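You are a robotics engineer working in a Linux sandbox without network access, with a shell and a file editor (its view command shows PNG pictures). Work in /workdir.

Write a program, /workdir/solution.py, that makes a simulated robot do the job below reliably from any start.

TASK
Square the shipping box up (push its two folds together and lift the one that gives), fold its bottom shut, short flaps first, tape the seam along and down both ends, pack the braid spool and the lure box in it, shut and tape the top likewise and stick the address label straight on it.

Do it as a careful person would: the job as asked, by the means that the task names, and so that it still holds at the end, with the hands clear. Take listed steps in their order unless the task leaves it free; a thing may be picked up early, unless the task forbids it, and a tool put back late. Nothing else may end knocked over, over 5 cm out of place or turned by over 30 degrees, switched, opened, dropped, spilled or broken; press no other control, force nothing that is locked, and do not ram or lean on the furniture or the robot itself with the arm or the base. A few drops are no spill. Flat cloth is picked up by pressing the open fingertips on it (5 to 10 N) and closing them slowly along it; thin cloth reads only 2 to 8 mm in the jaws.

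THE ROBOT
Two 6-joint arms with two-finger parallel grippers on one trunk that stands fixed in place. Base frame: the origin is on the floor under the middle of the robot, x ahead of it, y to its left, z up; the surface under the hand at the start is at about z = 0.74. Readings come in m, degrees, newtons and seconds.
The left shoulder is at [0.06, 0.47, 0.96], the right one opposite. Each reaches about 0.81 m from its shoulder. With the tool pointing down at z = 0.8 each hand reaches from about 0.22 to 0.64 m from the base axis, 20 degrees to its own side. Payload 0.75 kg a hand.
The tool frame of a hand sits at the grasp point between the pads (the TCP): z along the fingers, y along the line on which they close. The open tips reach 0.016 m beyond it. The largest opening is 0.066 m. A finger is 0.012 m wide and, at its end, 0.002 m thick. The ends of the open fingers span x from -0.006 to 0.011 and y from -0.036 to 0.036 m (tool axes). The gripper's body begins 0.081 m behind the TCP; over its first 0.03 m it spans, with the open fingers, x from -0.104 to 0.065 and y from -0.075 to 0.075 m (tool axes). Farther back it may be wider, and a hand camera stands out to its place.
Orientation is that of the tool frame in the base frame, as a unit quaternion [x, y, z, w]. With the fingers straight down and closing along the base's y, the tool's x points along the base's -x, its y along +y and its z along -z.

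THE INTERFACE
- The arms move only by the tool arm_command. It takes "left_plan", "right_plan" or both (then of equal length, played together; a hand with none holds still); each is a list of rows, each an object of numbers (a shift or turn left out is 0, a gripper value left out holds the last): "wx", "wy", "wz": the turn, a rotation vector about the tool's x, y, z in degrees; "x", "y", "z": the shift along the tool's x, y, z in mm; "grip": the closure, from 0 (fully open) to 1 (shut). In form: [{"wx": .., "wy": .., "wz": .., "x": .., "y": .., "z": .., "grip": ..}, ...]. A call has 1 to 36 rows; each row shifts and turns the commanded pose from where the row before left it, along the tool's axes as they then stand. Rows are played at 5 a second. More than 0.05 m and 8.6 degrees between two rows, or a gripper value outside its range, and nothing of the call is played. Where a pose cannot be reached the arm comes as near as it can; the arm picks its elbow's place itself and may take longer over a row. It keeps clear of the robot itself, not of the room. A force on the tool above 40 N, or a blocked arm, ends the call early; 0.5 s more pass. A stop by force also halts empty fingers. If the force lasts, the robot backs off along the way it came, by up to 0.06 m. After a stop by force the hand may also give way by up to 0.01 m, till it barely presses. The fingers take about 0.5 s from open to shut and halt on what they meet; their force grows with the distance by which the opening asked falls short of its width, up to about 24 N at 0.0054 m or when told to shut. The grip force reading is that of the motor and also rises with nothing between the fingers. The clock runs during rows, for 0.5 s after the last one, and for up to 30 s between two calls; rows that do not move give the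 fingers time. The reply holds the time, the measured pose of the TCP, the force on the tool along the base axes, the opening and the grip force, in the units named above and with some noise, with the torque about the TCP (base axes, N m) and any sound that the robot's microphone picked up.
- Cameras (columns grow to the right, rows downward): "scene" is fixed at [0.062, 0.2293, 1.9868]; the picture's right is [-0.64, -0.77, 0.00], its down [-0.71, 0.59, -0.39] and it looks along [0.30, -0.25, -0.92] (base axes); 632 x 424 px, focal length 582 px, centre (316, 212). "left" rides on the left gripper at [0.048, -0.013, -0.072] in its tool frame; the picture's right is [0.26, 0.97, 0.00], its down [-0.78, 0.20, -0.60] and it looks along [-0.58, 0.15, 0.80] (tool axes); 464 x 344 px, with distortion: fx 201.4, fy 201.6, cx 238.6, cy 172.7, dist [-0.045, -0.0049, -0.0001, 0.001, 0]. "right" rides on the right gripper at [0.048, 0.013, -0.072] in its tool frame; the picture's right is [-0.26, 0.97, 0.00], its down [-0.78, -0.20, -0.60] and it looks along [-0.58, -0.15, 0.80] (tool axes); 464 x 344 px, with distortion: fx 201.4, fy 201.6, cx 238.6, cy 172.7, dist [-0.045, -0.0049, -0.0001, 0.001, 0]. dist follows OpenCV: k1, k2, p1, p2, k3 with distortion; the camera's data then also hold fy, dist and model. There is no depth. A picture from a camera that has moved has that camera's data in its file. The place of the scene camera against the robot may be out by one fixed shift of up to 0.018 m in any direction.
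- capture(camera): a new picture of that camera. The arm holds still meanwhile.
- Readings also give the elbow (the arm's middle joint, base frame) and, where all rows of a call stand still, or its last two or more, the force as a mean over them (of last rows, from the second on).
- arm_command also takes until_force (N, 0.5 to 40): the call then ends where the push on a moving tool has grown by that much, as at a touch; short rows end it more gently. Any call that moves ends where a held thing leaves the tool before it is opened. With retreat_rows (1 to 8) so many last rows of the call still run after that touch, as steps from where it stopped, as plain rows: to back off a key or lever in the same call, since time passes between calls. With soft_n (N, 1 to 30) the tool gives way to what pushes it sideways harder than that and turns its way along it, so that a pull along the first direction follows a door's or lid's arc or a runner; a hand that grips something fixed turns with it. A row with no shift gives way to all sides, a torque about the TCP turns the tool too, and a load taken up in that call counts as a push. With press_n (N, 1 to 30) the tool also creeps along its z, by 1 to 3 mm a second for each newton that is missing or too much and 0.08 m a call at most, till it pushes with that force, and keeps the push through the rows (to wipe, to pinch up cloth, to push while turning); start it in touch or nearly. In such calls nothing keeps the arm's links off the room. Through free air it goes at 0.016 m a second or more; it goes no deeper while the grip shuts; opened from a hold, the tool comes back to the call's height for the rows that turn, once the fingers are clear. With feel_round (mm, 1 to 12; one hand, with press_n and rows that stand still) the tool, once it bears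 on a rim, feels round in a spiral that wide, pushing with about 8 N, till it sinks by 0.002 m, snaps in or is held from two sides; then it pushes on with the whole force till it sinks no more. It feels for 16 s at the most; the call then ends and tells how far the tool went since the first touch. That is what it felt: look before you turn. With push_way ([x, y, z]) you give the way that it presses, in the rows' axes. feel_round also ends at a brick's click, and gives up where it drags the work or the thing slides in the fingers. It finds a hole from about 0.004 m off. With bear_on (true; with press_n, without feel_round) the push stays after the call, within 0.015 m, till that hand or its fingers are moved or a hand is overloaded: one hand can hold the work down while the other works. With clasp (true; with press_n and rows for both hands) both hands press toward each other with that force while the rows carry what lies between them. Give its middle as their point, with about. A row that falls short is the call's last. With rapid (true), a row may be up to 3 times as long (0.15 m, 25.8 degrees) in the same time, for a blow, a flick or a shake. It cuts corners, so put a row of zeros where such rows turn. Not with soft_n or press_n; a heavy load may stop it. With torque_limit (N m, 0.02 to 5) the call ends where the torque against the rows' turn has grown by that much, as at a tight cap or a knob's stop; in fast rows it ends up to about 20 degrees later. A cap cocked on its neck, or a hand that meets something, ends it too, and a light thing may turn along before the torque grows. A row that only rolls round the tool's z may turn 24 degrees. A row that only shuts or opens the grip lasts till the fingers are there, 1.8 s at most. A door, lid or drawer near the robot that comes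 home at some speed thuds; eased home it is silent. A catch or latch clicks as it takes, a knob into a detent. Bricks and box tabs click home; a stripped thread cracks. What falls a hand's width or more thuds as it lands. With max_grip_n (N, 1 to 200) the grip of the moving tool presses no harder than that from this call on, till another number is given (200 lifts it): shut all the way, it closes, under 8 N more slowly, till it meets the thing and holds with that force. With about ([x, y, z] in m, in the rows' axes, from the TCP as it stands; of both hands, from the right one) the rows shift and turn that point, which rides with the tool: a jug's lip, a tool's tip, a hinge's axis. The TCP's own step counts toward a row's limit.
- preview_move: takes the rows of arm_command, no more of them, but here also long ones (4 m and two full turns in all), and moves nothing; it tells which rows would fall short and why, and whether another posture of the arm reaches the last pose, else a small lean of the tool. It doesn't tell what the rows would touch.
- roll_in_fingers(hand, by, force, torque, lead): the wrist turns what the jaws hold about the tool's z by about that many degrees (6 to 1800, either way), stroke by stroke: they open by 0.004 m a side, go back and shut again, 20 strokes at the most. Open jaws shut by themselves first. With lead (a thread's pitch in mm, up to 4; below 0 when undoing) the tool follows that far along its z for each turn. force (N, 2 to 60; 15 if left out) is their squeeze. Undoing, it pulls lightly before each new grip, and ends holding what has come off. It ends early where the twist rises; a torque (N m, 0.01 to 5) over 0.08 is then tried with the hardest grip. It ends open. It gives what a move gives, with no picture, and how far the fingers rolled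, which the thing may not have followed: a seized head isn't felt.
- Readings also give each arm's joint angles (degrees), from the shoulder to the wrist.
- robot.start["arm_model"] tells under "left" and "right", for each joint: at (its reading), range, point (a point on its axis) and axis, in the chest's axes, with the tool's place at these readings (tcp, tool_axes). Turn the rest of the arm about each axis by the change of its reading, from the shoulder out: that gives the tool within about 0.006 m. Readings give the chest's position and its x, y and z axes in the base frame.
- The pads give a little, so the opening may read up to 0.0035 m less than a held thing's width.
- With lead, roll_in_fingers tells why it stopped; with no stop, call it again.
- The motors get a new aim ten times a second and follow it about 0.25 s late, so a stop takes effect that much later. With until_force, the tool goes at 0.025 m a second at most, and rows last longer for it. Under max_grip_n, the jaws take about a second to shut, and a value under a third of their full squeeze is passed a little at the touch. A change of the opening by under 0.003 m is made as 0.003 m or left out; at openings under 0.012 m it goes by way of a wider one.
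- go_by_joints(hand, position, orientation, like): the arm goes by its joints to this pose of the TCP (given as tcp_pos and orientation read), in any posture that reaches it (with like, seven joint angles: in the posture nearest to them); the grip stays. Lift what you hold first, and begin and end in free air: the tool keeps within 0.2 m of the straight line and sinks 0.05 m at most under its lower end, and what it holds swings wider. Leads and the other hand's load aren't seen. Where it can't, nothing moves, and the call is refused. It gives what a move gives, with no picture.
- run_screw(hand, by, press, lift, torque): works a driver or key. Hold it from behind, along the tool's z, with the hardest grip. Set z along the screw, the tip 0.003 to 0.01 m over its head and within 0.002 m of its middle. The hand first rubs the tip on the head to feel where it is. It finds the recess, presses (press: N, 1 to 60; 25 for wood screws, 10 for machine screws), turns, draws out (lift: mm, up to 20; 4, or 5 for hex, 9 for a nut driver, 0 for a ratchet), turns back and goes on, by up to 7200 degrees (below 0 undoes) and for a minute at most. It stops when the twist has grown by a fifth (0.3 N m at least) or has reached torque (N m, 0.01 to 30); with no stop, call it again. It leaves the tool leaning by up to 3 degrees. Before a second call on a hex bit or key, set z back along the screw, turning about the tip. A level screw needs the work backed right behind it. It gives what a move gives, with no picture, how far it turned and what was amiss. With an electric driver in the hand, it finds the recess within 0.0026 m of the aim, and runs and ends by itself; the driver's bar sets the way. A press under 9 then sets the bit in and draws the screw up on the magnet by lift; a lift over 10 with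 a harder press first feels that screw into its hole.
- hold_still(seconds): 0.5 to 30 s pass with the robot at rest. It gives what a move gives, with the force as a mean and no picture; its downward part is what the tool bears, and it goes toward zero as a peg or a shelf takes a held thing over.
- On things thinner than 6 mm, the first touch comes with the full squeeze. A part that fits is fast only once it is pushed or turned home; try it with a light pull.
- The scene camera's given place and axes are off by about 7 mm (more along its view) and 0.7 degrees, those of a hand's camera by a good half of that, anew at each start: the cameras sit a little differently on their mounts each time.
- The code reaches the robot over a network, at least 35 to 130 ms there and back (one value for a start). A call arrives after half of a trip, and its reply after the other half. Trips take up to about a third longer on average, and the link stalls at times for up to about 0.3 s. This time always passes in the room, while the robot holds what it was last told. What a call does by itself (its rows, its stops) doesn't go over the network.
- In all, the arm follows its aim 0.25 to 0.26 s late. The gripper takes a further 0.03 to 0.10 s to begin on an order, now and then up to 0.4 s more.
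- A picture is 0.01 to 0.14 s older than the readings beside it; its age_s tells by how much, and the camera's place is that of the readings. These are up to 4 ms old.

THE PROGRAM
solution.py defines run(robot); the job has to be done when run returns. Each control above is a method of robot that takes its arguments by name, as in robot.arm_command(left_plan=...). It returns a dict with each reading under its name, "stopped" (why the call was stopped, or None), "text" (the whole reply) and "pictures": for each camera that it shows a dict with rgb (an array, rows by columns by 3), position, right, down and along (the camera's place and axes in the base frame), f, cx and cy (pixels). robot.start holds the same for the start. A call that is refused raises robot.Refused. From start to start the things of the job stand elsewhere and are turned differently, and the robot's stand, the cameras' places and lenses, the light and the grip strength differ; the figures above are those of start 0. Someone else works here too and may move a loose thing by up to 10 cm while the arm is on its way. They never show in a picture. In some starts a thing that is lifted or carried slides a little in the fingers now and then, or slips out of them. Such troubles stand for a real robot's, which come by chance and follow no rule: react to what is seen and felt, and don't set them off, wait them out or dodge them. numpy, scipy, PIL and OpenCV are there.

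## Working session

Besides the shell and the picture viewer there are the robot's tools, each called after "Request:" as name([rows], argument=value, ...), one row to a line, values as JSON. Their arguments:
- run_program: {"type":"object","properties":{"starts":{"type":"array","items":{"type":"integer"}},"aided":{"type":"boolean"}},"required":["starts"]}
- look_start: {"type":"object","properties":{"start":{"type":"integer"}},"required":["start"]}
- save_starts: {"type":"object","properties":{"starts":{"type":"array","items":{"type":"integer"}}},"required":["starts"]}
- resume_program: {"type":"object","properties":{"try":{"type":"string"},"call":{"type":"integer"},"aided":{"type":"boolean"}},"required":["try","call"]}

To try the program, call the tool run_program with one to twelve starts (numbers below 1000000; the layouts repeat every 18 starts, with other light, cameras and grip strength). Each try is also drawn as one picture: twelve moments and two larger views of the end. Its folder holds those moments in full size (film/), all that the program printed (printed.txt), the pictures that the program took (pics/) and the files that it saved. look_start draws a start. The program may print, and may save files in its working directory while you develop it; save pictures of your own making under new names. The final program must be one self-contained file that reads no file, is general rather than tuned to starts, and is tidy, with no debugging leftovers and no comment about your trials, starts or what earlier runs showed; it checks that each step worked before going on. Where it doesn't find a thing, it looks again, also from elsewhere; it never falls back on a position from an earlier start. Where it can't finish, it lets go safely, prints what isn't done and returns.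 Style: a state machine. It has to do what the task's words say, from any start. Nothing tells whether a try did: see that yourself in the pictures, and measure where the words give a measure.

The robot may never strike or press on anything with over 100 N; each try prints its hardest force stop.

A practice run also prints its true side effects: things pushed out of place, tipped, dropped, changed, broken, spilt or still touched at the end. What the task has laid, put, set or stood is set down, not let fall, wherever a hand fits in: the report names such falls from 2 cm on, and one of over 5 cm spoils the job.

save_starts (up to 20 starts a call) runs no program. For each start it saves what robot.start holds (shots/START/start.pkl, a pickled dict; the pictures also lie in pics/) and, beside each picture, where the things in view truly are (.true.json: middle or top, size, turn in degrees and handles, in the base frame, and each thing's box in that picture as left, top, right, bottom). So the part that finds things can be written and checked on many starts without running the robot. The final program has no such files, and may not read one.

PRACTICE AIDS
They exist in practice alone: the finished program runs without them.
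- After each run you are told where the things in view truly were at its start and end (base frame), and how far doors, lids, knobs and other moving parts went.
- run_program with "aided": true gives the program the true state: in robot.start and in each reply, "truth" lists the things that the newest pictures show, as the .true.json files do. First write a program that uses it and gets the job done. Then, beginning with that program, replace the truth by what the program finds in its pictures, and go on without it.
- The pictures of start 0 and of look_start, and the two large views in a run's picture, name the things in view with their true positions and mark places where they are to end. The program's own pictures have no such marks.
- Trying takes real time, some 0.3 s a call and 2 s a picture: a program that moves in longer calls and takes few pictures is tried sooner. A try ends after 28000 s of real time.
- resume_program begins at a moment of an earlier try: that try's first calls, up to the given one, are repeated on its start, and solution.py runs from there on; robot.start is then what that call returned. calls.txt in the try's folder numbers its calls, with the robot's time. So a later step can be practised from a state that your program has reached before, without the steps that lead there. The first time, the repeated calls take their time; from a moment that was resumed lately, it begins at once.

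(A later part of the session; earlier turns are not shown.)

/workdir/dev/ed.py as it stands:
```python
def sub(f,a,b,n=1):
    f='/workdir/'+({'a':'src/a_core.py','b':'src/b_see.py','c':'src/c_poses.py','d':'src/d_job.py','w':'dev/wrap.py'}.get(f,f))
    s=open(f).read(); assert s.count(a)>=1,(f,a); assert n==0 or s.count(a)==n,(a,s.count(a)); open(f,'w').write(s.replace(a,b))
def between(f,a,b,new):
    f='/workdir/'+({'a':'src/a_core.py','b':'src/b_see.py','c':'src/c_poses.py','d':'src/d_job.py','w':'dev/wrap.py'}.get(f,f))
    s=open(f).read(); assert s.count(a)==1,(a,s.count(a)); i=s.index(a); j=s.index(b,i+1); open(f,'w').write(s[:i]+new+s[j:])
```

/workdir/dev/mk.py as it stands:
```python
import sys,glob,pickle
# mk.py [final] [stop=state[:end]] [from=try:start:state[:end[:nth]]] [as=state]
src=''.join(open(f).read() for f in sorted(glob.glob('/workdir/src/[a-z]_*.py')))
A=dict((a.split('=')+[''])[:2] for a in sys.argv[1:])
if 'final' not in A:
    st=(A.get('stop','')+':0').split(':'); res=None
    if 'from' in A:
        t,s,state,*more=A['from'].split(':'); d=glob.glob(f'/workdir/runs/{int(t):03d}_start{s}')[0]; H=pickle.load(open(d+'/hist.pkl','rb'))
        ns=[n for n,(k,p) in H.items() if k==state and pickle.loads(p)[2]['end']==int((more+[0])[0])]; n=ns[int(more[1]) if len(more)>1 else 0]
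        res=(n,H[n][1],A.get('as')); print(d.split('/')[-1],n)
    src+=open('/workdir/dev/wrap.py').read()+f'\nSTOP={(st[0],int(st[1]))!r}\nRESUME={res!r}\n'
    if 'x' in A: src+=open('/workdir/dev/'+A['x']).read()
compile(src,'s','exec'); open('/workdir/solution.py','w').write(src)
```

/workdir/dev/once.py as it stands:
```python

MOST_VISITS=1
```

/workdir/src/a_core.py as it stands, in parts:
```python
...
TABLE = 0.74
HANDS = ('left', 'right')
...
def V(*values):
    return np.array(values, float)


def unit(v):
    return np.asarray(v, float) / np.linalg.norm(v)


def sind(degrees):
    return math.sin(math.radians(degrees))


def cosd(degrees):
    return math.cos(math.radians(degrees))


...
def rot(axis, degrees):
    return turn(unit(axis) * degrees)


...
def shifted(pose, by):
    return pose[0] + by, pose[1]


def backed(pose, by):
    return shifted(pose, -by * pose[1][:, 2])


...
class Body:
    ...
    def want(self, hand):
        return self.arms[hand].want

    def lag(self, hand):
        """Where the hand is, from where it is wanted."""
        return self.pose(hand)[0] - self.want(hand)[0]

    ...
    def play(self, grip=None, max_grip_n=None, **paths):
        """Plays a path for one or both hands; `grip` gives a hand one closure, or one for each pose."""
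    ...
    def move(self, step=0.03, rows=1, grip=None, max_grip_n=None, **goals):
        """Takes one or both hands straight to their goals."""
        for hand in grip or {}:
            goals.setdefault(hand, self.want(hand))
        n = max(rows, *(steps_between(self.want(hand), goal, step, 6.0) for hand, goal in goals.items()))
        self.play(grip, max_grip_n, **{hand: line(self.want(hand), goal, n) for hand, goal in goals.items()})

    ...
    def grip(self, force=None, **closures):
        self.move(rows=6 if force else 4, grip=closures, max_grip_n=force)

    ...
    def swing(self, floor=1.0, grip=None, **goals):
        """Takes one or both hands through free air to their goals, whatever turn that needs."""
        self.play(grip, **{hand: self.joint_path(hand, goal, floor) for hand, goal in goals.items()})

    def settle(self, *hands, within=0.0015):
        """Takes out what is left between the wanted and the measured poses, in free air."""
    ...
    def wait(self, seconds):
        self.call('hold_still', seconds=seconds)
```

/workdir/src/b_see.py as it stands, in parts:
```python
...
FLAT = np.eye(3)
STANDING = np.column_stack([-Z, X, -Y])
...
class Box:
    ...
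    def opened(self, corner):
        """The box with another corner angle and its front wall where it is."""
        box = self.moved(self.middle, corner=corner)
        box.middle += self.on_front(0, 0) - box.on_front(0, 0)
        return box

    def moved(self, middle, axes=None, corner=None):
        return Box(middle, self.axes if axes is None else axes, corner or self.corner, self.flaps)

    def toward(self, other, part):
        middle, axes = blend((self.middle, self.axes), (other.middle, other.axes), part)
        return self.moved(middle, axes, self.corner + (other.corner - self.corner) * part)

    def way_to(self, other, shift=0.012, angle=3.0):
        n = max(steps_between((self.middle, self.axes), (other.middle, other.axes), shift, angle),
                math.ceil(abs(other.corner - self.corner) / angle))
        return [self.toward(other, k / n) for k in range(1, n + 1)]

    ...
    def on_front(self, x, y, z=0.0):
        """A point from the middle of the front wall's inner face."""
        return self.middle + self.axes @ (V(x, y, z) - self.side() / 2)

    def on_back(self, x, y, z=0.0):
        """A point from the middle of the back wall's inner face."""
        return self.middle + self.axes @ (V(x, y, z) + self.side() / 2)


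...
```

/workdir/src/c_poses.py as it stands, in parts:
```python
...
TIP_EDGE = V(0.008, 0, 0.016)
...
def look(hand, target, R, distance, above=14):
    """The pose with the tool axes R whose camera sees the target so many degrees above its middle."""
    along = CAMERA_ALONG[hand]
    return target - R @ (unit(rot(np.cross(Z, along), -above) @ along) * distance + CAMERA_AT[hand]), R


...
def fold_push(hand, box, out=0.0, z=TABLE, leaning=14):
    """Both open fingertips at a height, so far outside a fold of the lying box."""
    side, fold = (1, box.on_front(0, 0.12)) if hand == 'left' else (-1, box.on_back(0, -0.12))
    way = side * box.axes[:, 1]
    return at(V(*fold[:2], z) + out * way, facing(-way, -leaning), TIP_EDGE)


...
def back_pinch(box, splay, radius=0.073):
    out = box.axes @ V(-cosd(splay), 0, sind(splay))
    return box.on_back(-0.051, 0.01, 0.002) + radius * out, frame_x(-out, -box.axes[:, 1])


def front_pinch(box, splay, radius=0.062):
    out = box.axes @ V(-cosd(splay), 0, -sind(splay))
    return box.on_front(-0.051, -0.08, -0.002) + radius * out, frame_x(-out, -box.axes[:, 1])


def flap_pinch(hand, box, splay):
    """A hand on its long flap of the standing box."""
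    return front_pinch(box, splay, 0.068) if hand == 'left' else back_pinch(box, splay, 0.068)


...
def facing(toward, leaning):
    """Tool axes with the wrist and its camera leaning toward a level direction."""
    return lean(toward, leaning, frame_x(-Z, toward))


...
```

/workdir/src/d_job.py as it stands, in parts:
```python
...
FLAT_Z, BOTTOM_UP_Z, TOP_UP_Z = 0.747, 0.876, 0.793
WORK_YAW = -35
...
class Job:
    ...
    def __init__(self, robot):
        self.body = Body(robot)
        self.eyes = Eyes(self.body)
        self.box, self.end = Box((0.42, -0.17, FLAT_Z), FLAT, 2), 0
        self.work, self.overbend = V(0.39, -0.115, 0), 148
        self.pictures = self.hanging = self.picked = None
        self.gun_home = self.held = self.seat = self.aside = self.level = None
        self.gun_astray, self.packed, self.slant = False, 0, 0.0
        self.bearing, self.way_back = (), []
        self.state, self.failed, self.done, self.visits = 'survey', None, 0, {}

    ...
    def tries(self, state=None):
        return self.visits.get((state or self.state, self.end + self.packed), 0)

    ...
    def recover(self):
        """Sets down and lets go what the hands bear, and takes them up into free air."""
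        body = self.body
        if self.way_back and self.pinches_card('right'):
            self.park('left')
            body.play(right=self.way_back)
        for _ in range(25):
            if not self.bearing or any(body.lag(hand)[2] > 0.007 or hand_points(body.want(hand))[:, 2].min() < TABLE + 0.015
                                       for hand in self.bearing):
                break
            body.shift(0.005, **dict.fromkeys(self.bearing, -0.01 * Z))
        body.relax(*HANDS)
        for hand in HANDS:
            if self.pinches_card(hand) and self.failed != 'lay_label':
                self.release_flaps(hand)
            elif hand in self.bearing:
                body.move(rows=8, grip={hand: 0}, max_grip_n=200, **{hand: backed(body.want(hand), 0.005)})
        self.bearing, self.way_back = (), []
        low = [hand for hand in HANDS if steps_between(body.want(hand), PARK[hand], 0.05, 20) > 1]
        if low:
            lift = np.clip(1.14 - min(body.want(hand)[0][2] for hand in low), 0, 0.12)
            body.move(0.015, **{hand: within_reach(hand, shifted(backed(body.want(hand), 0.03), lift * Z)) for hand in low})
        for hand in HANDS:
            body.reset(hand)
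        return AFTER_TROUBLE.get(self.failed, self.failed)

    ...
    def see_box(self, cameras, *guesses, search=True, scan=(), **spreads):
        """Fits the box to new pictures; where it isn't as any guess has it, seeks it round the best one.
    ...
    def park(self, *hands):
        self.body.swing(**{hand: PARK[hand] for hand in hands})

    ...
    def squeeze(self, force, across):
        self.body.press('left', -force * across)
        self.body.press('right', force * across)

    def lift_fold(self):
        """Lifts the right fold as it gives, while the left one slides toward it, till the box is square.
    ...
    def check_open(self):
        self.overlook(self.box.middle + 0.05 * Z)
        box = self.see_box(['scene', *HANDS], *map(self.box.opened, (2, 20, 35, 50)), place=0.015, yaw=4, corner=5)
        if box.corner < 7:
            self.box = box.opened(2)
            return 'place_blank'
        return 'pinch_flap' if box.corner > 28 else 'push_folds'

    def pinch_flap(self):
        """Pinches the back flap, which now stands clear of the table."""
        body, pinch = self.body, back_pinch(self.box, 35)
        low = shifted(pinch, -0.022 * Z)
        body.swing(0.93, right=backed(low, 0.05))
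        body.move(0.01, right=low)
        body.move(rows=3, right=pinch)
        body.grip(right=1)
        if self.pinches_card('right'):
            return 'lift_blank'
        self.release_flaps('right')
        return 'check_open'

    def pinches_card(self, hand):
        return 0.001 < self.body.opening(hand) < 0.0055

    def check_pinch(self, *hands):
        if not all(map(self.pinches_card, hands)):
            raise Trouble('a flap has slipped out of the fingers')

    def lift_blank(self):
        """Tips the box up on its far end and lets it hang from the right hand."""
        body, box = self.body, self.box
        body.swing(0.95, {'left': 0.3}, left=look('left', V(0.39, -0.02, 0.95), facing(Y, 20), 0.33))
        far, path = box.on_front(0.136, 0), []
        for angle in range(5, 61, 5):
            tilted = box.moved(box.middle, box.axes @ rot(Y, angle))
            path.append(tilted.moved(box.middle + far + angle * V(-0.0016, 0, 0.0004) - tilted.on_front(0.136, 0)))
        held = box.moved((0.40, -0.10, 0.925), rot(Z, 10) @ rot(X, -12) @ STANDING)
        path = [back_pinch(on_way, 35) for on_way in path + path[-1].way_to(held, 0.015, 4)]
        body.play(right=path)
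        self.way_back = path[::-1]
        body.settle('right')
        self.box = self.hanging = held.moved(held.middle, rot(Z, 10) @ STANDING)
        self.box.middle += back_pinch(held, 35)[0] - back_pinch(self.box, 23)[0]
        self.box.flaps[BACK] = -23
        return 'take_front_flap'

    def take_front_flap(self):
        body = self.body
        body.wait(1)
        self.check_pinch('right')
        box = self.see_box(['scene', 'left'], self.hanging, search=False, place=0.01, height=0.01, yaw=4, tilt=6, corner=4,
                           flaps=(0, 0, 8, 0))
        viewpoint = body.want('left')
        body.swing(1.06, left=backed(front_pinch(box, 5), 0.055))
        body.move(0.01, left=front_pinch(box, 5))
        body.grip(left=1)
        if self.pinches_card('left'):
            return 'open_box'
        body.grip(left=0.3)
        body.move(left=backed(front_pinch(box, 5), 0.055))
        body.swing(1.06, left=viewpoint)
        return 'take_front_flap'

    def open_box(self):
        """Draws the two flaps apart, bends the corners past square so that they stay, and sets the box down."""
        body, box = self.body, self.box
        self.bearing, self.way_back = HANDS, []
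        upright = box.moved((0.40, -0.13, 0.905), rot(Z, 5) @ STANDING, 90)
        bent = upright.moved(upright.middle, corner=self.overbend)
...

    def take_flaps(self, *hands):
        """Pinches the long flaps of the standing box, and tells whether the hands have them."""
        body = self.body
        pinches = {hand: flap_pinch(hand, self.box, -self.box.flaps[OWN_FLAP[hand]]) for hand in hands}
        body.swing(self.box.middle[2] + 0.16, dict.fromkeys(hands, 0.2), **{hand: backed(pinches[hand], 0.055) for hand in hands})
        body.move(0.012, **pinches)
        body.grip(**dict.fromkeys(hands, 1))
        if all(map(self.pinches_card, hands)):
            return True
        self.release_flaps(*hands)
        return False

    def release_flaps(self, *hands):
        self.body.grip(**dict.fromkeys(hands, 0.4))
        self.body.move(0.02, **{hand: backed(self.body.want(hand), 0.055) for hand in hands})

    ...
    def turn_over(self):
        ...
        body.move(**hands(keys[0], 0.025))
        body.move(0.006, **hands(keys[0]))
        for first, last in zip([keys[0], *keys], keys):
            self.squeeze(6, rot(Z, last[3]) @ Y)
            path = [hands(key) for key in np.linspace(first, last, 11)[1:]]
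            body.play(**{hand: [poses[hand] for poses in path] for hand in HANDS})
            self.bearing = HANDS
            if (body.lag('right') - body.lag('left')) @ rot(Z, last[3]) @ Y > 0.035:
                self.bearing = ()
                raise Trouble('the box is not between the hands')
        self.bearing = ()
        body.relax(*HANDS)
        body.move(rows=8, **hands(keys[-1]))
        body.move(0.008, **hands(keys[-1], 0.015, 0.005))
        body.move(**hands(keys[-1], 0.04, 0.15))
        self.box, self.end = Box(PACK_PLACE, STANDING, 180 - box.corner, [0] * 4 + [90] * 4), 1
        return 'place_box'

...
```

```bash
cd /workdir && dev/P2 106 43 lift_fold 90
```

```text
== lift_fold
#75|l 398 58 757 e -1 -1 3 F -3 5 7  |r 404 -387 759 e 0 -3 -2 F 4 -1 -6  || 403 -162 747 yaw 91 c2 
#76|r 403 -383 761 e -1 1 -1 F 2 -0 -5 
#77|r 404 -384 761 e 0 0 -1 F 5 2 -4 
#78|l 400 53 757 e 1 -1 3 F -7 17 7  |r 404 -383 761 e 0 -3 -1 F 1 -9 -2  || 403 -165 747 yaw 90 c2 
#79|l 401 52 757 e 2 -2 3 F -5 22 8  |r 403 -383 761 e -1 -4 -1 F 4 -17 -1  || 404 -166 747 yaw 90 c2 
#80|l 401 51 757 e 2 -2 3 F -5 24 8  |r 402 -383 771 e -2 -4 -2 F 3 -18 -4  || 403 -166 751 yaw 90 c5 
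gave 6 0.4 0.5
#81|l 402 50 757 e 4 0 4 F -6 24 8  |r 401 -382 789 e -3 -3 -2 F 0 -17 -2  || 406 -166 760 yaw 91 c11 
gave 12 1.8 2.1
#82|l 403 48 757 e 6 2 3 F -7 27 9  |r 399 -379 808 e -2 -1 0 F -0 -16 -1  || 407 -166 769 yaw 91 c17 
gave 18 4.1 4.8
#83|l 403 45 757 e 8 4 4 F -8 29 8  |r 400 -376 826 e 0 2 1 F -1 -15 1  || 407 -166 779 yaw 91 c24 
gave 24 8.6 8.6
#84|l 403 38 757 e 10 4 3 F -2 24 7  |r 400 -374 844 e 2 2 3 F -1 -15 2  || 406 -169 788 yaw 90 c31 
gave 30 13.5 13.5
#85|l 402 30 757 e 11 4 3 F -4 27 5  |r 397 -372 860 e 1 3 4 F 0 -13 3  || 406 -172 796 yaw 91 up 0.01 c37 
gave 36 19.5 19.4
#86|l 399 20 757 e 11 4 3 F -6 26 6  |r 394 -371 874 e 2 3 5 F -0 -12 4  || 403 -177 803 yaw 91 up 0.01 c44 
gave 42 26.8 26.4
#87|l 397 8 757 e 11 3 4 F -6 24 4  |r 391 -370 886 e 2 3 5 F -0 -10 5  || 400 -182 809 yaw 91 up 0.01 c50 [1 0 0 ?]
gave 48 34.9 34.3
#88|l 393 -5 757 e 10 2 3 F -5 23 3  |r 388 -367 899 e 2 4 6 F -1 -10 5  || 397 -187 815 yaw 91 up 0.01 c57 [1 0 0 ?]
gave 54 45.2 43.2
#89|l 389 -19 757 e 10 2 3 F -6 21 2  |r 383 -364 909 e 1 5 6 F -1 -7 6  || 392 -193 821 yaw 91 up 0.01 c64 [1 0 0 ?]
gave 60 56.4 53.1
#90|l 382 -36 758 e 6 -1 4 F -6 19 1  |r 379 -360 918 e 2 7 8 F 1 -6 7  || 387 -199 826 yaw 91 c72 [1 0 0 ?]
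gave 66 71.7 64.0
#91|l 377 -51 756 e 5 -3 3 F 9 -3 -5  |r 374 -357 924 e 1 9 7 F 4 -4 7  || 382 -206 829 yaw 91 c79 [1 0 0 ?]
gave 72 86.0 75.7
#92|l 370 -67 757 e 2 -5 3 F 6 -2 -3  |r 367 -354 927 e -2 9 5 F 4 -2 8  || 374 -213 832 yaw 91 c86 [1 0 0 ?]
gave 78 102.0 88.3
#93|l 362 -85 762 e -2 -9 8 F 5 -2 0  |r 361 -351 928 e -3 11 4 F 4 -2 5  || 367 -221 835 yaw 91 c96 [1 0 0 ?]
gave 84 124.3 101.7
#94|l 352 -103 762 e -8 -11 10 F 2 -1 2  |r 356 -349 926 e -4 10 1 F 4 -1 2  || 358 -229 835 yaw 92 c103 [1 0 0 ?]
gave 90 143.0 115.8
#95|l 355 -78 756 e -12 -12 2 F -1 1 -4  |r 364 -353 926 e -3 10 4 F -8 -0 7  || 364 -231 827 yaw 93 c99 [1 0 0 ?]
#96|l 367 -52 762 e -7 -11 8 F -6 10 2  |r 372 -350 926 e -3 16 11 F -11 2 19  || 371 -230 828 yaw 93 c100 [1 0 0 ?]
#97|l 375 -27 756 e -5 -9 3 F 6 -8 -2  |r 381 -346 924 e -1 24 23 F -15 3 32  || 380 -230 826 yaw 93 c104 [1 0 0 ?]
#98|l 377 -19 759 e -9 -22 5 F -5 9 1  |r 385 -343 922 e -4 30 39 F 1 1 3  || 385 -231 825 yaw 93 c107 [1 0 0 ?]
    !! stopped in row 4 (right hand): the force on the tool passed its limit at 41 N (the readings are from after the stop); the commanded pose is now the me 
   TROUBLE in lift_fold
== recover
#99|l 378 -14 915 e 1 -3 7 F -2 1 -3  |r 385 -352 1075 e 1 0 5 F 1 1 -3  || 385 -310 806 yaw 92 c47 [1 0 0 ?]
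#100|l 380 -14 914 e 1 1 0 F 0 -1 -2 
#101|r 385 -353 1076 e 0 -1 0 F -0 0 -2 
== check_open
#102|l 324 20 1024 e 1 -1 -2 F 5 -8 2  |r 365 -302 1094 e 1 -1 -1 F -4 -3 -3 
      seen 389 -308 804 yaw 95 c45  ERR 4 1 -2 [-0. -0.  3.] c-2
== pinch_flap
#106|r 242 -370 918 e 1 0 4 F 0 0 2  || 385 -310 806 yaw 92 c47 [1 0 0 0]
    !! None ["right hand out of reach, approached as far as the arm can: row 29 (row 29: the arm would meet the robot's body; short by 0.005 m and 1.0 degrees)"
   TROUBLE in pinch_flap
== recover
#107|l 320 36 1172 e 0 0 0 F -6 9 -7  |r 215 -370 1056 e -3 2 0 F 2 -2 -3 
#108|l 320 36 1171 e 1 0 0 F -6 9 -7 
#109|r 214 -370 1056 e -1 0 -1 F 0 -1 -3 
== leave
#110|l 300 420 1052 e 0 0 2 F 4 -2 2  |r 301 -520 1079 e 1 0 -1 F -4 2 -4  || 385 -310 806 yaw 92 c47 [1 0 0 0]
```

```bash
cd /workdir && python3 - <<'E'
import sys; sys.path.insert(0,'dev')
from ed import *
between('d','    def lift_fold(self):','    def check_open(self):','''    def lift_fold(self):
        """Lifts the right fold as it gives, while the left one slides toward it, till the box is square.
        Then it slides the box back, and lets it spring back as far as it will."""
        body, box = self.body, self.box
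        _, y, z = box.middle
        squared, back = box.moved((0.36, max(y - 0.15, -0.38), z), FLAT), box
        below = (0.0055, 0.0045)[(self.tries() - 1) % 2] - body.lag('right')[2] + 0.006 * (box.corner > 2)

        def push(opened, force, out=0.0):
            """Gives how far the fingertips are apart, and how far the folds should be."""
            left, right, steep = opened.on_front(0, 0.12), opened.on_back(0, -0.12), max(opened.corner - 62, 0)
            self.squeeze(force, unit(left - right))
            body.move(rows=5, left=fold_push('left', opened, out, TABLE + 0.0002 * steep, 14 + steep),
                      right=fold_push('right', opened, out, right[2] - below + 0.003 * sind(opened.corner)))
            tips = [p + R @ TIP_EDGE for p, R in map(body.pose, HANDS)]
            return np.linalg.norm([tips[0] - tips[1], left - right], axis=1)
        push(box, 0, 0.005)
        body.settle('right', within=0.0008)
        push(box, 4)
        shut, more = push(box, 9), 0.0
        for corner in np.linspace(box.corner + 4, 90, 15):
            place = box.toward(squared, 1 - cosd(corner) / cosd(box.corner))
            gave, due = shut - push(place.opened(corner), np.interp(corner, (30, 90), (10, 2.5)) + more)
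            more = np.clip(more + 70 * (due - gave), -2, 2)
            if not 0.5 * due - 0.0025 < gave < due + 0.03:
                break
        else:
            body.wait(5)
            back = box.moved((0.43, y - 0.04, z), FLAT)
        rest = max(box.corner, corner - 42)
        for part in np.linspace(0, 1, 9)[1:]:
            push(place.toward(back, part ** 2).opened(corner + part * (rest - corner)), 1 - part)
        self.box = back.opened(max(box.corner, rest - 8))
        push(self.box, 0, 0.008)
        body.move(0.015, **{hand: shifted(backed(body.want(hand), 0.03), 0.06 * Z) for hand in HANDS})
        return 'check_open'

''')
E
python3 dev/mk.py from=104:43:lift_fold stop=fold_short_flaps x=once.py
```

```text
104_start43 74
```

Request:
resume_program(try="104_start43", call=74, aided=true)

```text
start 43: the program ran to its end; ended at 288 s after 56 calls; force stops 2, the hardest at 43 N; side effects: order carton back bottom is still touched; order carton right top is still touched; picture: runs/107_start43/film.png
truly, at the start (base frame, m): braid spool middle [0.394, 0.173, 0.76], turned -99.0 degrees; shipping box inside top [0.355, -0.09, 0.828], turned -90.0 degrees; lure box middle [0.249, 0.2, 0.757], turned 90.0 degrees; address label middle [0.52, 0.14, 0.815], turned -90.0 degrees; shipping box left bottom flap middle [0.31, -0.055, 0.749], turned to 0.0 degrees (shut 90.0, open 0.0); shipping box front bottom flap middle [0.306, -0.09, 0.742], turned to 0.0 degrees (shut 90.0, open 0.0); shipping box left wall middle [0.4, -0.055, 0.749], turned to 2.0 degrees (shut 90.0, open 0.0); shipping box left top flap middle [0.49, -0.055, 0.749], turned to 0.0 degrees (shut 90.0, open 0.0); shipping box back bottom flap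 middle [0.306, -0.26, 0.752], turned to 0.0 degrees (shut 90.0, open 0.0); shipping box front top flap middle [0.494, -0.09, 0.742], turned to 0.0 degrees (shut 90.0, open 0.0); shipping box back wall middle [0.4, -0.26, 0.752], turned to 178.0 degrees (shut 90.0, open 0.0); label feeder middle [0.546, 0.14, 0.777], turned -90.0 degrees; shipping box back top flap middle [0.494, -0.26, 0.752], turned to 0.0 degrees (shut 90.0, open 0.0); black crank grip middle [0.43, 0.485, 0.766], turned -90.0 degrees; leaflet middle [0.734, -0.175, 0.873], turned -90.0 degrees
truly, at the end (base frame, m): shipping box middle [0.413, -0.396, 0.96], turned 179.0 degrees; braid spool middle [0.394, 0.173, 0.76], turned -99.0 degrees; shipping box inside top [0.41, -0.488, 0.992], turned 179.0 degrees; lure box middle [0.249, 0.2, 0.757], turned 90.0 degrees; address label middle [0.52, 0.14, 0.815], turned -90.0 degrees; shipping box back bottom flap middle [0.285, -0.519, 1.031], turned to 9.4 degrees (shut 90.0, open 0.0); shipping box right bottom flap middle [0.218, -0.453, 1.033], turned to -17.0 degrees (shut 90.0, open 0.0); shipping box back wall middle [0.289, -0.513, 0.938], turned to 136.4 degrees (shut 90.0, open 0.0); shipping box front bottom flap middle [0.41, -0.408, 1.053], turned to -1.4 degrees (shut 90.0, open 0.0); shipping box right wall middle [0.23, -0.451, 0.944], turned to 43.6 degrees (shut 90.0, open 0.0); shipping box left bottom flap middle [0.469, -0.471, 1.042], turned to 0.0 degrees (shut 90.0, open 0.0); shipping box left wall middle [0.472, -0.458, 0.953], turned to 43.6 degrees (shut 90.0, open 0.0); shipping box back top flap middle [0.292, -0.5, 0.845], turned to 0.1 degrees (shut 90.0, open 0.0); shipping box right top flap middle [0.235, -0.439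, 0.855], turned to 1.9 degrees (shut 90.0, open 0.0); shipping box front top flap middle [0.417, -0.384, 0.867], turned to 1.0 degrees (shut 90.0, open 0.0); black crank grip middle [0.43, 0.485, 0.766], turned -90.0 degrees
truly, parts that move: shipping box left bottom flap turns from 90 (shut) to 0 (open) degrees: 0 at the start, 0 to 0 on the way, 0 at the end; shipping box front bottom flap turns from 90 (shut) to 0 (open) degrees: 0 at the start, -3 to 0.9 on the way, -1.4 at the end; shipping box left wall turns from 90 (shut) to 0 (open) degrees: 2 at the start, 2 to 92.1 on the way, 43.6 at the end; shipping box left top flap turns from 90 (shut) to 0 (open) degrees: 0 at the start, -6.5 to 1 on the way, 1 at the end; shipping box back bottom flap turns from 90 (shut) to 0 (open) degrees: 0 at the start, -9.5 to 42.4 on the way, 9.4 at the end; shipping box front top flap turns from 90 (shut) to 0 (open) degrees: 0 at the start, 0 to 10.2 on the way, 1 at the end; shipping box back wall turns from 90 (shut) to 0 (open) degrees: 178 at the start, 87.9 to 178 on the way, 136.4 at the end; shipping box back top flap turns from 90 (shut) to 0 (open) degrees: 0 at the start, -0.8 to 0.1 on the way, 0.1 at the end
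Trouble in lift_fold: stopped in row 5 (right hand): the force on the tool passed its limit at 40 N (the readings are from after the stop); the commanded pose is now the measured one
Trouble in recover: stopped in row 34 (right hand): the force on the tool passed its limit at 43 N (the readings are from after the stop); the commanded pose is now the measured one
Not done: square the box up, fold the bottom shut, tape the bottom, pack the box, fold the top shut, tape the top, stick the label on
```

```bash
cd /workdir && dev/P2 107 43 lift_fold 100 | tail -n +22
```

```text
#95 t198
#96|l 362 -92 755 e 0 -2 2 F -5 8 3  |r 360 -374 929 e -1 0 1 F 6 2 -0  || 362 -236 831 yaw 90 up 0.01 c88 [1 0 0 ?]
#97|l 363 -89 755 e -2 -3 2 F -6 10 3  |r 364 -384 927 e 0 -1 1 F -0 0 2  || 363 -240 828 yaw 89 c83 [1 0 0 ?]
#98|l 367 -82 756 e -2 -4 2 F -6 10 3  |r 371 -391 925 e 1 -1 3 F -5 -2 4  || 363 -243 827 yaw 89 c80 [1 0 0 ?]
#99|l 373 -71 756 e -4 -4 3 F -7 11 2  |r 382 -395 924 e 5 -3 7 F -4 -3 8  || 363 -245 827 yaw 89 c78 [1 0 0 ?]
#100|l 386 -56 756 e -1 -3 3 F -8 11 3  |r 396 -396 925 e 9 -5 14 F -4 -4 19 
#101|l 392 -42 756 e -8 -8 3 F 7 -13 -2  |r 412 -394 926 e 12 -8 23 F -6 -9 28  || 363 -243 827 yaw 89 c79 [1 0 0 ?]
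#102|l 400 -30 758 e -14 -18 5 F -6 10 2  |r 421 -384 929 e 8 -7 35 F 4 -0 3  || 366 -238 830 yaw 90 up -0.04 c83 [1 0 0 ?]
    !! stopped in row 5 (right hand): the force on the tool passed its limit at 40 N (the readings are from after the stop); the commanded pose is now the me 
   TROUBLE in lift_fold
== recover
#103|l 399 -25 918 e -1 -3 10 F -0 0 -5  |r 417 -394 1083 e -2 -2 5 F 1 1 -3  || 368 -254 792 yaw 93 c35 [1 0 0 ?]
#104|l 401 -25 918 e 2 0 0 F 4 -5 -1 
#105|r 417 -394 1083 e 0 0 0 F -0 -1 -3 
== check_open
#106|l 355 -4 992 e 32 -26 -34 F 7 -10 2  |r 387 -333 1091 e 23 -32 -3 F 0 -1 -3 
#107|l 324 20 1025 e 0 -2 -1 F 5 -8 2  |r 365 -302 1095 e 2 -1 1 F 1 -0 -3 
      seen 365 -253 794 yaw 94 c36  ERR -3 1 2 [-0.  -0.   0.5] c1
== pinch_flap
#111|r 217 -321 894 e -1 1 -1 F 0 0 2  || 368 -254 792 yaw 93 c35 [1 0 0 0]
#112|r 258 -317 865 e -1 2 -2 F -2 -3 2 
#113|r 258 -315 888 e -1 4 -1 F -1 -1 -5  || 368 -254 800 yaw 95 up -0.02 c41 [1 0 -0 0]
#114|r 259 -315 890 e 0 4 2 F 0 1 0 w3.9 g29 || 372 -244 807 yaw 92 up -0.29 c20 [1 0 -10 0]
== lift_blank
#115|l 372 129 1141 e 1 -2 -1 F -1 0 -4 w45.6 g0 || 371 -244 807 yaw 92 up -0.30 c19 [1 0 -10 0]
#116|r 355 -178 1050 e 0 0 -3 F 6 4 1 w2.5 g28 || 385 -66 941 yaw 9 up -0.94 c44 [1 0 -2 0]
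#117|r 355 -177 1052 e 1 1 -1 F 7 4 1 w2.5 g29 || 387 -64 945 yaw 9 up -0.94 c44 [1 0 -2 0]
#118|r 355 -178 1053 e 0 1 0 F 1 1 -6 w2.5 g29 || 386 -65 945 yaw 9 up -0.94 c44 [1 0 -2 0]
== take_front_flap
#119 t253
      seen 387 -66 944 yaw 9 up -0.94 c44 [0 0 -1 0] ERR 0 -1 -2 [-0.3  0.7  0.2] c0
#122|l 310 49 1035 e 3 -6 -20 F 5 -8 -0 w45.6 g0 LIMl -4 || 386 -65 945 yaw 9 up -0.94 c44 [1 0 -2 0]
#123|l 314 44 1014 e -52 88 -58 F -5 10 -3 w45.6 g0 LIMl -35
#124|l 315 43 1010 e -51 87 -63 F -3 5 -4 w0.0 g22 LIMl -35 || 389 -67 944 yaw 9 up -0.94 c42 [1 0 -2 0]
#125|l 316 43 1004 e -50 87 -68 F 0 -3 -1 w45.9 g0 LIMl -35 || 389 -67 945 yaw 9 up -0.94 c42 [1 0 -2 0]
#126|l 312 49 1042 e -57 106 -84 F 4 -7 0 w45.9 g0 LIMl -45
#127|l 372 130 1141 e 1 -1 -1 F 7 -7 6 w45.9 g0 LIMl -35 || 388 -67 945 yaw 9 up -0.94 c42 [1 0 -2 0]
== recover
#128|l 300 420 1051 e 0 0 1 F 6 -2 3 w45.9 g0
#129|r 300 -314 992 e 36 4 81 F 0 -0 8 w3.6 g29 || 322 -256 880 yaw 94 up -0.99 c36 [-3 0 42 -34]
    !! stopped in row 34 (right hand): the force on the tool passed its limit at 43 N (the readings are from after the stop); the commanded pose is now the m 
   TROUBLE in recover
== leave
#130|l 300 420 1051 e 0 0 1 F 1 0 1 w45.9 g0 |r 299 -521 1073 e -1 -1 -7 F -2 2 -5 w2.5 g30 || 351 -454 949 yaw -1 up -0.99 c44 [-1 0 9 -17]
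```

```bash
cd /workdir && python3 - <<'E'
import sys; sys.path.insert(0,'dev')
from ed import *
sub('d','''        Then it slides the box back, and lets it spring back as far as it will."""''','''        Then it lets the box spring back as far as it will."""''')
sub('d','''        _, y, z = box.middle
        squared, back = box.moved((0.36, max(y - 0.15, -0.38), z), FLAT), box
''','''        x, y, z = box.middle
        squared = box.moved((min(x, 0.41), max(y - 0.135, -0.35), z), rot(Z, -2))
''')
between('d','''            back = box.moved((0.43, y - 0.04, z), FLAT)''','        push(self.box, 0, 0.008)','''        rest = max(box.corner, corner - 45)
        for part in np.linspace(0, 1, 7)[1:]:
            push(place.opened(corner + part * (rest - corner)), 1 - part)
        self.box = place.opened(max(box.corner, rest - 6))
''')
sub('c','box.on_back(-0.051, 0.01, 0.002)','box.on_back(-0.051, 0.08, 0.002)')
sub('d','body.swing(0.93, right=backed(low, 0.05))','body.swing(0.93, right=backed(low, 0.042))')
between('d','    def lift_blank(self):','    def take_flaps(self','''    def lift_blank(self):
        """Tips the box up on its far end and lets it hang from the right hand."""
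        body, box = self.body, self.box
        body.swing(0.95, {'left': 0.1}, left=look('left', V(0.39, -0.04, 0.94), facing(Y, 20), 0.33))
        far, path = box.on_front(0.136, 0), []
        for angle in range(5, 61, 5):
            tilted = box.moved(box.middle, box.axes @ rot(Y, angle))
            tilted.middle += far + angle * V(-0.0014, 0.0008, 0.0006) - tilted.on_front(0.136, 0)
            path.append(back_pinch(tilted, max(35 - angle, 0)))
        self.box = self.hanging = box.moved((0.40, -0.10, 0.925), STANDING, box.corner + 8)
        path += [back_pinch(on_way, 0) for on_way in tilted.way_to(self.hanging, 0.015, 4)]
        body.play(right=path)
        self.way_back = path[::-1]
        body.settle('right')
        return 'take_front_flap'

    def take_front_flap(self):
        """Pinches the front flap, leaning as far as keeps the two hands apart."""
        body = self.body
        body.wait(1)
        self.check_pinch('right')
        box = self.see_box(['scene', 'left'], self.hanging, search=False, place=0.01, height=0.01, yaw=4, tilt=6, corner=5)
        viewpoint, pinch = body.want('left'), front_pinch(box, clear_splay(box))
        astride = front_pinch(box, 5)[0], pinch[1]
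        body.swing(1.06, left=backed(astride, 0.055))
        body.move(0.01, left=astride)
        body.move(rows=4, grip={'left': 1}, left=pinch)
        body.grip(left=1)
        if self.pinches_card('left'):
            return 'open_box'
        self.release_flaps('left')
        body.swing(1.06, {'left': 0.1}, left=viewpoint)
        return 'take_front_flap'

    def open_box(self):
        """Bends the corners past square, so that they stay square, and sets the box down."""
        box = self.box
        self.bearing, self.way_back = HANDS, []
        upright = box.moved((0.39, -0.12, 0.915), rot(Z, -20) @ STANDING, 90)
        bent = upright.moved(upright.middle, corner=self.overbend)
        self.pinch_along(box.way_to(upright, angle=2) + upright.way_to(bent, angle=2))
        self.body.wait(8)
        goal = upright.moved(self.work + 0.897 * Z, rot(Z, WORK_YAW) @ STANDING)
        down = goal.moved(self.work + BOTTOM_UP_Z * Z)
        self.pinch_along(bent.way_to(upright, angle=4) + upright.way_to(goal) + goal.way_to(down, 0.004))
        self.release_flaps(*HANDS)
        self.box, self.bearing = down, ()
        return 'check_square'

    def pinch_along(self, boxes):
        self.check_pinch(*HANDS)
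        self.body.play(left=[front_pinch(box, clear_splay(box)) for box in boxes], right=[back_pinch(box, 12) for box in boxes])

''')
sub('c','def flap_pinch(hand, box, splay):','''def clear_splay(box):
    """How far the left hand leans out on the front flap to clear the right one on the back flap."""
    return max(60 - 0.85 * box.corner, 14)


def flap_pinch(hand, box, splay):''')
sub('d','V(0.39, -0.115, 0), 148','V(0.39, -0.115, 0), 144')
sub('d','''        if self.way_back and self.pinches_card('right'):
            self.park('left')
            body.play(right=self.way_back)
''','''        way_back, self.way_back = self.way_back, []
        if way_back and self.pinches_card('right'):
            self.park('left')
            body.play(right=way_back)
''')
sub('d',"""        self.bearing, self.way_back = (), []
        low =""","""        self.bearing = ()
        low =""")
E
cat > dev/once.py <<'E'

MOST_VISITS=2
E
python3 dev/mk.py from=104:43:lift_fold stop=fetch_gun x=once.py
```

```text
104_start43 74
```

Request:
resume_program(try="104_start43", call=74, aided=true)

```text
start 43: the program ran to its end; ended at 400 s after 105 calls; force stops 0; side effects: order carton back bottom is still touched; order carton front bottom is still touched; picture: runs/108_start43/film.png
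truly, at the start (base frame, m): braid spool middle [0.394, 0.173, 0.76], turned -99.0 degrees; shipping box inside top [0.355, -0.09, 0.828], turned -90.0 degrees; lure box middle [0.249, 0.2, 0.757], turned 90.0 degrees; address label middle [0.52, 0.14, 0.815], turned -90.0 degrees; shipping box left bottom flap middle [0.31, -0.055, 0.749], turned to 0.0 degrees (shut 90.0, open 0.0); shipping box front bottom flap middle [0.306, -0.09, 0.742], turned to 0.0 degrees (shut 90.0, open 0.0); shipping box left wall middle [0.4, -0.055, 0.749], turned to 2.0 degrees (shut 90.0, open 0.0); shipping box left top flap middle [0.49, -0.055, 0.749], turned to 0.0 degrees (shut 90.0, open 0.0); shipping box back bottom flap middle [0.306, -0.26, 0.752], turned to 0.0 degrees (shut 90.0, open 0.0); shipping box front top flap middle [0.494, -0.09, 0.742], turned to 0.0 degrees (shut 90.0, open 0.0); shipping box back wall middle [0.4, -0.26, 0.752], turned to 178.0 degrees (shut 90.0, open 0.0); label feeder middle [0.546, 0.14, 0.777], turned -90.0 degrees; shipping box back top flap middle [0.494, -0.26, 0.752], turned to 0.0 degrees (shut 90.0, open 0.0); black crank grip middle [0.43, 0.485, 0.766], turned -90.0 degrees; leaflet middle [0.734, -0.175, 0.873], turned -90.0 degrees
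truly, at the end (base frame, m): shipping box middle [0.431, -0.033, 0.876], turned 146.0 degrees; shipping box inside top [0.382, -0.105, 0.921], turned 146.0 degrees; lure box middle [0.249, 0.2, 0.757], turned 90.0 degrees; address label middle [0.52, 0.14, 0.815], turned -90.0 degrees; shipping box front bottom flap middle [0.406, -0.069, 0.927], turned to 90.3 degrees (shut 90.0, open 0.0); shipping box back bottom flap middle [0.353, -0.138, 0.927], turned to 90.3 degrees (shut 90.0, open 0.0); shipping box left bottom flap middle [0.446, -0.147, 0.923], turned to 90.1 degrees (shut 90.0, open 0.0); shipping box right bottom flap middle [0.314, -0.061, 0.923], turned to 90.0 degrees (shut 90.0, open 0.0); shipping box back wall middle [0.329, -0.174, 0.876], turned to 91.9 degrees (shut 90.0, open 0.0); shipping box left wall middle [0.481, -0.172, 0.876], turned to 88.1 degrees (shut 90.0, open 0.0); shipping box right wall middle [0.279, -0.036, 0.876], turned to 88.1 degrees (shut 90.0, open 0.0); shipping box front top flap middle [0.431, -0.033, 0.783], turned to 0.2 degrees (shut 90.0, open 0.0); shipping box back top flap middle [0.329, -0.174, 0.783], turned to -0.0 degrees (shut 90.0, open 0.0); shipping box left top flap middle [0.481, -0.173, 0.787], turned to -1.2 degrees (shut 90.0, open 0.0); shipping box right top flap middle [0.279, -0.036, 0.787], turned to 0.7 degrees (shut 90.0, open 0.0); label feeder middle [0.546, 0.14, 0.777], turned -90.0 degrees
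truly, parts that move: shipping box left bottom flap turns from 90 (shut) to 0 (open) degrees: 0 at the start, 0 to 144.1 on the way, 90.1 at the end; shipping box front bottom flap turns from 90 (shut) to 0 (open) degrees: 0 at the start, -10.8 to 90.3 on the way, 90.3 at the end; shipping box left wall turns from 90 (shut) to 0 (open) degrees: 2 at the start, 2 to 135 on the way, 88.1 at the end; shipping box left top flap turns from 90 (shut) to 0 (open) degrees: 0 at the start, -1.2 to 0 on the way, -1.2 at the end; shipping box back bottom flap turns from 90 (shut) to 0 (open) degrees: 0 at the start, -11 to 90.3 on the way, 90.3 at the end; shipping box front top flap turns from 90 (shut) to 0 (open) degrees: 0 at the start, 0 to 6.4 on the way, 0.2 at the end; shipping box back wall turns from 90 (shut) to 0 (open) degrees: 178 at the start, 45 to 178 on the way, 91.9 at the end; shipping box back top flap turns from 90 (shut) to 0 (open) degrees: 0 at the start, -2.4 to 0.5 on the way, -0 at the end
Not done: tape the bottom, pack the box, fold the top shut, tape the top, stick the label on
```

```bash
cd /workdir && dev/P2 108 43 lift_fold 118 | tail -n +20 | sed 's/ g2[0-9]//g'
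```

```text
#93|l 408 -65 755 e 0 -2 2 F 1 -0 2  |r 400 -347 928 e 1 1 1 F 2 -3 -4  || 405 -209 831 yaw 88 up 0.01 c87 [1 0 0 ?]
#94|l 412 -73 754 e 3 3 2 F -8 10 8  |r 401 -346 930 e 1 -2 2 F -1 -2 -2  || 410 -213 832 yaw 88 c91 [1 0 0 ?]
#95|| 410 -213 832 yaw 88 up -0.01 c91 [1 0 0 ?]
#96|l 411 -78 755 e 2 0 2 F -6 11 4  |r 399 -366 927 e -1 1 0 F 6 0 -0  || 407 -225 830 yaw 88 up 0.01 c86 [1 0 0 ?]
#97|l 409 -80 756 e 0 -1 3 F -9 13 2  |r 398 -387 923 e 0 1 1 F 6 1 -1  || 406 -237 827 yaw 88 c78 [1 0 0 ?]
#98|l 411 -88 778 e 2 -8 24 F -9 13 2  |r 398 -407 918 e 0 2 3 F 1 1 2  LIMl -1 || 405 -247 824 yaw 88 c71 [1 0 0 ?]
#99|l 407 -82 805 e -2 -1 52 F -1 2 -2  |r 397 -428 906 e 0 2 1 F 0 0 3  LIMl -7 || 404 -276 792 yaw 88 c34 [1 0 0 ?]
#100|l 408 -84 815 e -1 -3 61 F -4 8 0  |r 397 -446 894 e 0 2 1 F 1 2 2  LIMl -7
#101|l 409 -85 815 e -1 -4 62 F 5 -7 0  |r 396 -463 879 e 0 2 1 F 1 1 3  LIMl -7
#102|l 412 -82 819 e 3 -9 66 F -8 10 1  |r 395 -483 865 e 0 2 1 F 1 1 2  LIMl -7
#103|l 402 -59 825 e -7 7 -18 F 7 -11 -1  |r 395 -491 954 e 1 0 0 F 0 -0 -3  LIMl -5
== check_open
#104|l 347 -78 1018 e 23 15 -57 F 7 -10 1  |r 391 -442 1079 e 27 -24 -66 F 0 0 -4  LIMl -14
#105|l 323 -92 1055 e 0 1 -20 F 4 -8 1  |r 364 -418 1147 e 0 0 2 F 0 0 -3 
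      seen 402 -276 792 yaw 88 c34  ERR -1 0 1 [ 0.  -0.   0.3] c1
== pinch_flap
#109|r 256 -260 886 e -2 1 0 F 1 1 3  || 404 -276 791 yaw 88 c34 [1 0 0 0]
#110|r 291 -258 863 e -1 4 1 F -3 -3 2 
#111|r 291 -258 885 e -1 4 1 F -0 -0 -5  || 404 -276 801 yaw 89 up -0.03 c40 [1 0 -0 0]
#112|r 293 -257 889 e 1 4 5 F 1 -1 -1 w3.6 || 406 -267 806 yaw 86 up -0.28 c20 [1 0 -11 0]
== lift_blank
#113|l 370 108 1130 e -1 -2 -3 F 7 -7 5 w59.6 g0 LIMl -1
#114|r 417 -158 1048 e -1 2 -1 F 3 3 2 w2.5 || 390 -95 911 yaw -1 up -1.00 c49 [1 0 -3 0]
#115|r 417 -159 1047 e 0 0 -2 F 8 8 2 w2.5 || 390 -98 910 yaw -1 up -1.00 c49 [1 0 -3 0]
#116|r 417 -159 1047 e -1 0 -2 F 4 4 -1 w2.5 || 390 -97 909 yaw -1 up -1.00 c49 [1 0 -3 0]
== take_front_flap
#117 t252
      seen 391 -99 910 yaw -1 up -1.00 c50  ERR 1 -2 1 [0.1 1.  0. ] c1
#120|l 369 -1 1071 e -3 -3 2 F 7 -8 5 w59.6 g0 LIMl 2 || 390 -97 909 yaw -1 up -1.00 c49 [1 0 -3 0]
#121|l 368 -20 1019 e -2 -1 1 F 1 -1 3 w59.6 g0 || 391 -97 909 yaw -1 up -1.00 c49 [1 0 -3 0]
#122|l 366 -9 1006 e -3 -3 -8 F 9 -13 1 w2.8 || 390 -101 906 yaw -1 up -0.99 c50 [-9 0 -6 0]
#123|l 366 -9 1006 e -3 -3 -8 F 8 -12 1 w2.8
== open_box
#124|l 311 8 1020 e 42 17 -6 F 8 -11 2 w2.5 |r 470 -242 1040 e -41 -12 2 F -8 -2 -3 w2.8 || 390 -115 908 yaw -19 up -1.00 c114 [-10 0 -10 0]
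#125|l 281 -5 1021 e 12 5 -5 F -0 7 -6 w2.8 |r 508 -228 1041 e -4 3 3 F -12 -4 -4 w3.1 || 393 -114 910 yaw -17 up -1.00 c135 [-9 0 -10 0]
#126|| 393 -114 910 yaw -17 up -1.00 c135 [-9 0 -9 0]
#127|l 382 13 990 e -1 -1 3 F 8 -10 8 w2.8 |r 397 -243 1009 e 0 2 10 F -1 0 14 w2.8 LIMl 1 || 389 -111 878 yaw -35 up -1.00 c89 [-11 0 -10 0]
#128|l 382 12 986 e -1 -2 -1 F 8 -12 2 w39.8 g0 |r 396 -244 1001 e -1 0 3 F 1 -1 3 w39.8 g0 || 392 -105 876 yaw -39 up -1.00 c90 [-0 0 -3 0]
#129|l 385 29 1022 e -5 3 -19 F -6 7 -2 w39.8 g0 |r 391 -254 1055 e 1 0 3 F 0 0 -3 w39.8 g0 LIMl -3
== check_square
#130|l 311 68 1102 e 0 -1 -3 F 5 -6 4 w39.8 g0 |r 351 -252 1177 e -1 1 3 F -5 -3 -5 w39.8 g0 LIMl -3 || 392 -105 876 yaw -39 up -1.00 c90 [-0 0 -3 0]
      seen 389 -106 876 yaw -38 up -1.00 c89 [-2 0 -1 0] ERR -3 -1 0 [0.  0.  0.1] c-1
== fold_short_flaps
#134|l 265 -13 1052 e -1 -2 0 F 0 -2 3 w0.0 |r 500 -206 1043 e -3 0 -6 F -6 -3 -2 w0.0 LIMr -2 || 392 -105 876 yaw -39 up -1.00 c90 [-0 0 -3 0]
      seen 390 -106 876 yaw -38 up -1.00 c89 [-2 0 -1 0] ERR -2 0 0 [0.  0.  0.4] c-1
#136|l 266 -13 992 e 0 -2 0 F 2 -1 4 w0.0 |r 510 -203 992 e 0 0 1 F 15 6 2 w0.0 LIMr -0 || 392 -105 876 yaw -39 up -1.00 c90 [-0 0 -3 0]
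#137|l 319 -45 896 e 15 -5 13 F 14 -22 5 w0.0 |r 457 -151 894 e -15 22 11 F -6 6 9 w0.0 || 392 -98 876 yaw -38 up -1.00 c86 [-0 144 -3 143]
#138 t329
#139|l 311 -49 1040 e -2 -2 -6 F -1 1 -4 w0.0 |r 464 -167 1052 e 0 0 6 F -10 -5 -5 w0.0 || 389 -103 876 yaw -40 up -1.00 c88 [-0 92 -3 93]
#140|l 311 76 1102 e -1 -3 -2 F 4 -7 4 w0.0 |r 353 -244 1176 e 0 0 2 F 7 4 5 w0.0 LIMl 2 || 389 -103 876 yaw -40 up -1.00 c88 [-0 92 -3 93]
      seen 386 -103 876 yaw -40 up -1.00 c87 [-2 94 80 78] ERR -3 0 0 [ 0.   0.  -0.1] c-1
== fold_long_flaps
#144|r 381 -208 1066 e 0 -1 3 F -0 0 1 w33.0 g0 || 389 -103 876 yaw -40 up -1.00 c88 [-0 92 -3 93]
#145|r 389 -197 942 e 1 0 6 F 1 -0 9 w33.3 g1 || 390 -102 876 yaw -39 up -1.00 c88 [-0 90 -2 90]
#146|l 418 29 1051 e -1 -1 -2 F -8 6 -3 w0.0
#147|l 420 29 1002 e 1 -1 -2 F 0 -2 4 w0.0
#148|l 403 9 1002 e 1 0 -3 F -4 8 -2 w0.0 || 390 -102 876 yaw -39 up -1.00 c88 [1 90 -2 89]
#149|l 402 5 1001 e 7 4 -2 F -4 9 0 w0.0 || 390 -102 876 yaw -39 up -1.00 c88 [4 90 -2 89]
#150|l 396 -2 1001 e 9 6 0 F -2 11 -0 w0.0 || 387 -102 876 yaw -38 up -1.00 c88 [10 90 -2 88]
#151|l 391 -12 1001 e 10 4 5 F 2 9 2 w0.0 || 387 -103 877 yaw -38 up -1.00 c88 [18 90 -2 88]
#152|l 378 -25 997 e 3 -2 8 F 5 3 5 w0.0 || 379 -103 876 yaw -34 up -1.00 c88 [28 90 -3 87]
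#153|l 367 -33 988 e -3 -4 6 F 6 1 8 w0.0 || 378 -101 876 yaw -34 up -1.00 c89 [44 90 -3 87]
#154|l 359 -39 973 e -6 -5 1 F 3 2 6 w0.0 || 377 -100 876 yaw -34 up -1.00 c90 [61 90 -3 88]
#155|l 356 -43 965 e -6 -4 2 F 3 0 8 w0.0 || 377 -100 876 yaw -34 up -1.00 c90 [71 90 -3 89]
#156|l 355 -45 954 e -5 -4 2 F 1 1 8 w0.0 || 377 -100 876 yaw -34 up -1.00 c90 [83 90 -3 89]
#157|l 356 -46 946 e -4 -4 6 F 2 1 12 w0.0 || 378 -100 876 yaw -34 up -1.00 c89 [90 90 -4 90]
#158|l 356 -46 946 e -4 -4 6 F -1 3 12 w0.0 || 378 -101 876 yaw -34 up -1.00 c89 [90 90 -4 90]
#159|l 359 -49 946 e -1 -7 19 F 0 4 14 w0.0 || 379 -102 876 yaw -34 up -1.00 c88 [90 90 -4 90]
#160|r 380 -205 1055 e -1 1 2 F 0 1 -3 w33.0 g0 || 379 -104 876 yaw -34 up -1.00 c88 [90 90 -1 90]
#161|r 266 -174 1075 e 0 -1 3 F 4 4 2 w0.0
#162|r 268 -174 1004 e 1 -1 1 F -1 0 3 w0.0
#163|r 291 -146 1005 e 0 -2 1 F -8 -8 -0 w0.0 || 380 -102 876 yaw -34 up -1.00 c88 [90 90 15 90]
#164|r 301 -130 998 e -1 0 0 F -8 -9 1 w0.0 || 380 -102 876 yaw -34 up -1.00 c88 [90 90 32 90]
#165|r 311 -117 988 e -2 0 1 F -7 -9 2 w0.0 || 381 -102 876 yaw -34 up -1.00 c88 [90 90 46 90]
#166|r 321 -106 977 e 1 2 4 F -4 -5 6 w0.0 || 381 -101 876 yaw -34 up -1.00 c88 [90 90 62 90]
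#167|r 325 -101 958 e 0 1 3 F -1 -0 6 w0.0 || 381 -102 876 yaw -34 up -1.00 c88 [90 90 80 90]
#168|r 331 -99 947 e 4 1 10 F -0 0 10 w0.0 || 381 -102 876 yaw -34 up -1.00 c88 [90 90 90 90]
#169|r 332 -100 947 e 5 1 10 F 0 -2 8 w0.0
#170|l 375 -24 991 e -1 -1 -6 F 0 -0 -4 w0.0 || 381 -102 876 yaw -34 up -1.00 c88 [53 90 90 90]
#171|l 400 -86 1008 e -2 -2 0 F -5 10 -2 
#172|l 396 -90 979 e -2 -2 1 F 0 -2 4  || 381 -102 876 yaw -34 up -1.00 c88 [53 90 90 90]
#173|l 396 -94 968 e 1 -2 5 F 0 -0 4  || 380 -102 876 yaw -34 up -1.00 c88 [64 90 90 90]
#174|l 393 -96 955 e 2 0 6 F 2 -1 6  || 380 -104 876 yaw -34 up -1.00 c88 [80 90 90 90]
#175|l 394 -99 946 e 5 0 8 F 1 1 8  || 380 -104 876 yaw -34 up -1.00 c88 [90 90 90 90]
#176|l 396 -101 946 e 7 -2 18 F 4 -3 14 
#177|r 297 -140 989 e 2 -1 3 F 3 4 -2 w0.0 || 380 -103 876 yaw -34 up -1.00 c88 [90 90 90 90]
#178|r 300 -518 1083 e 0 2 3 F -0 1 -3 
== check_flaps
      seen 380 -103 876 yaw -34 up -1.00 c87 [90 90 90 90] ERR 0 1 0 [0.  0.  0.5] c-1
== fetch_gun
```

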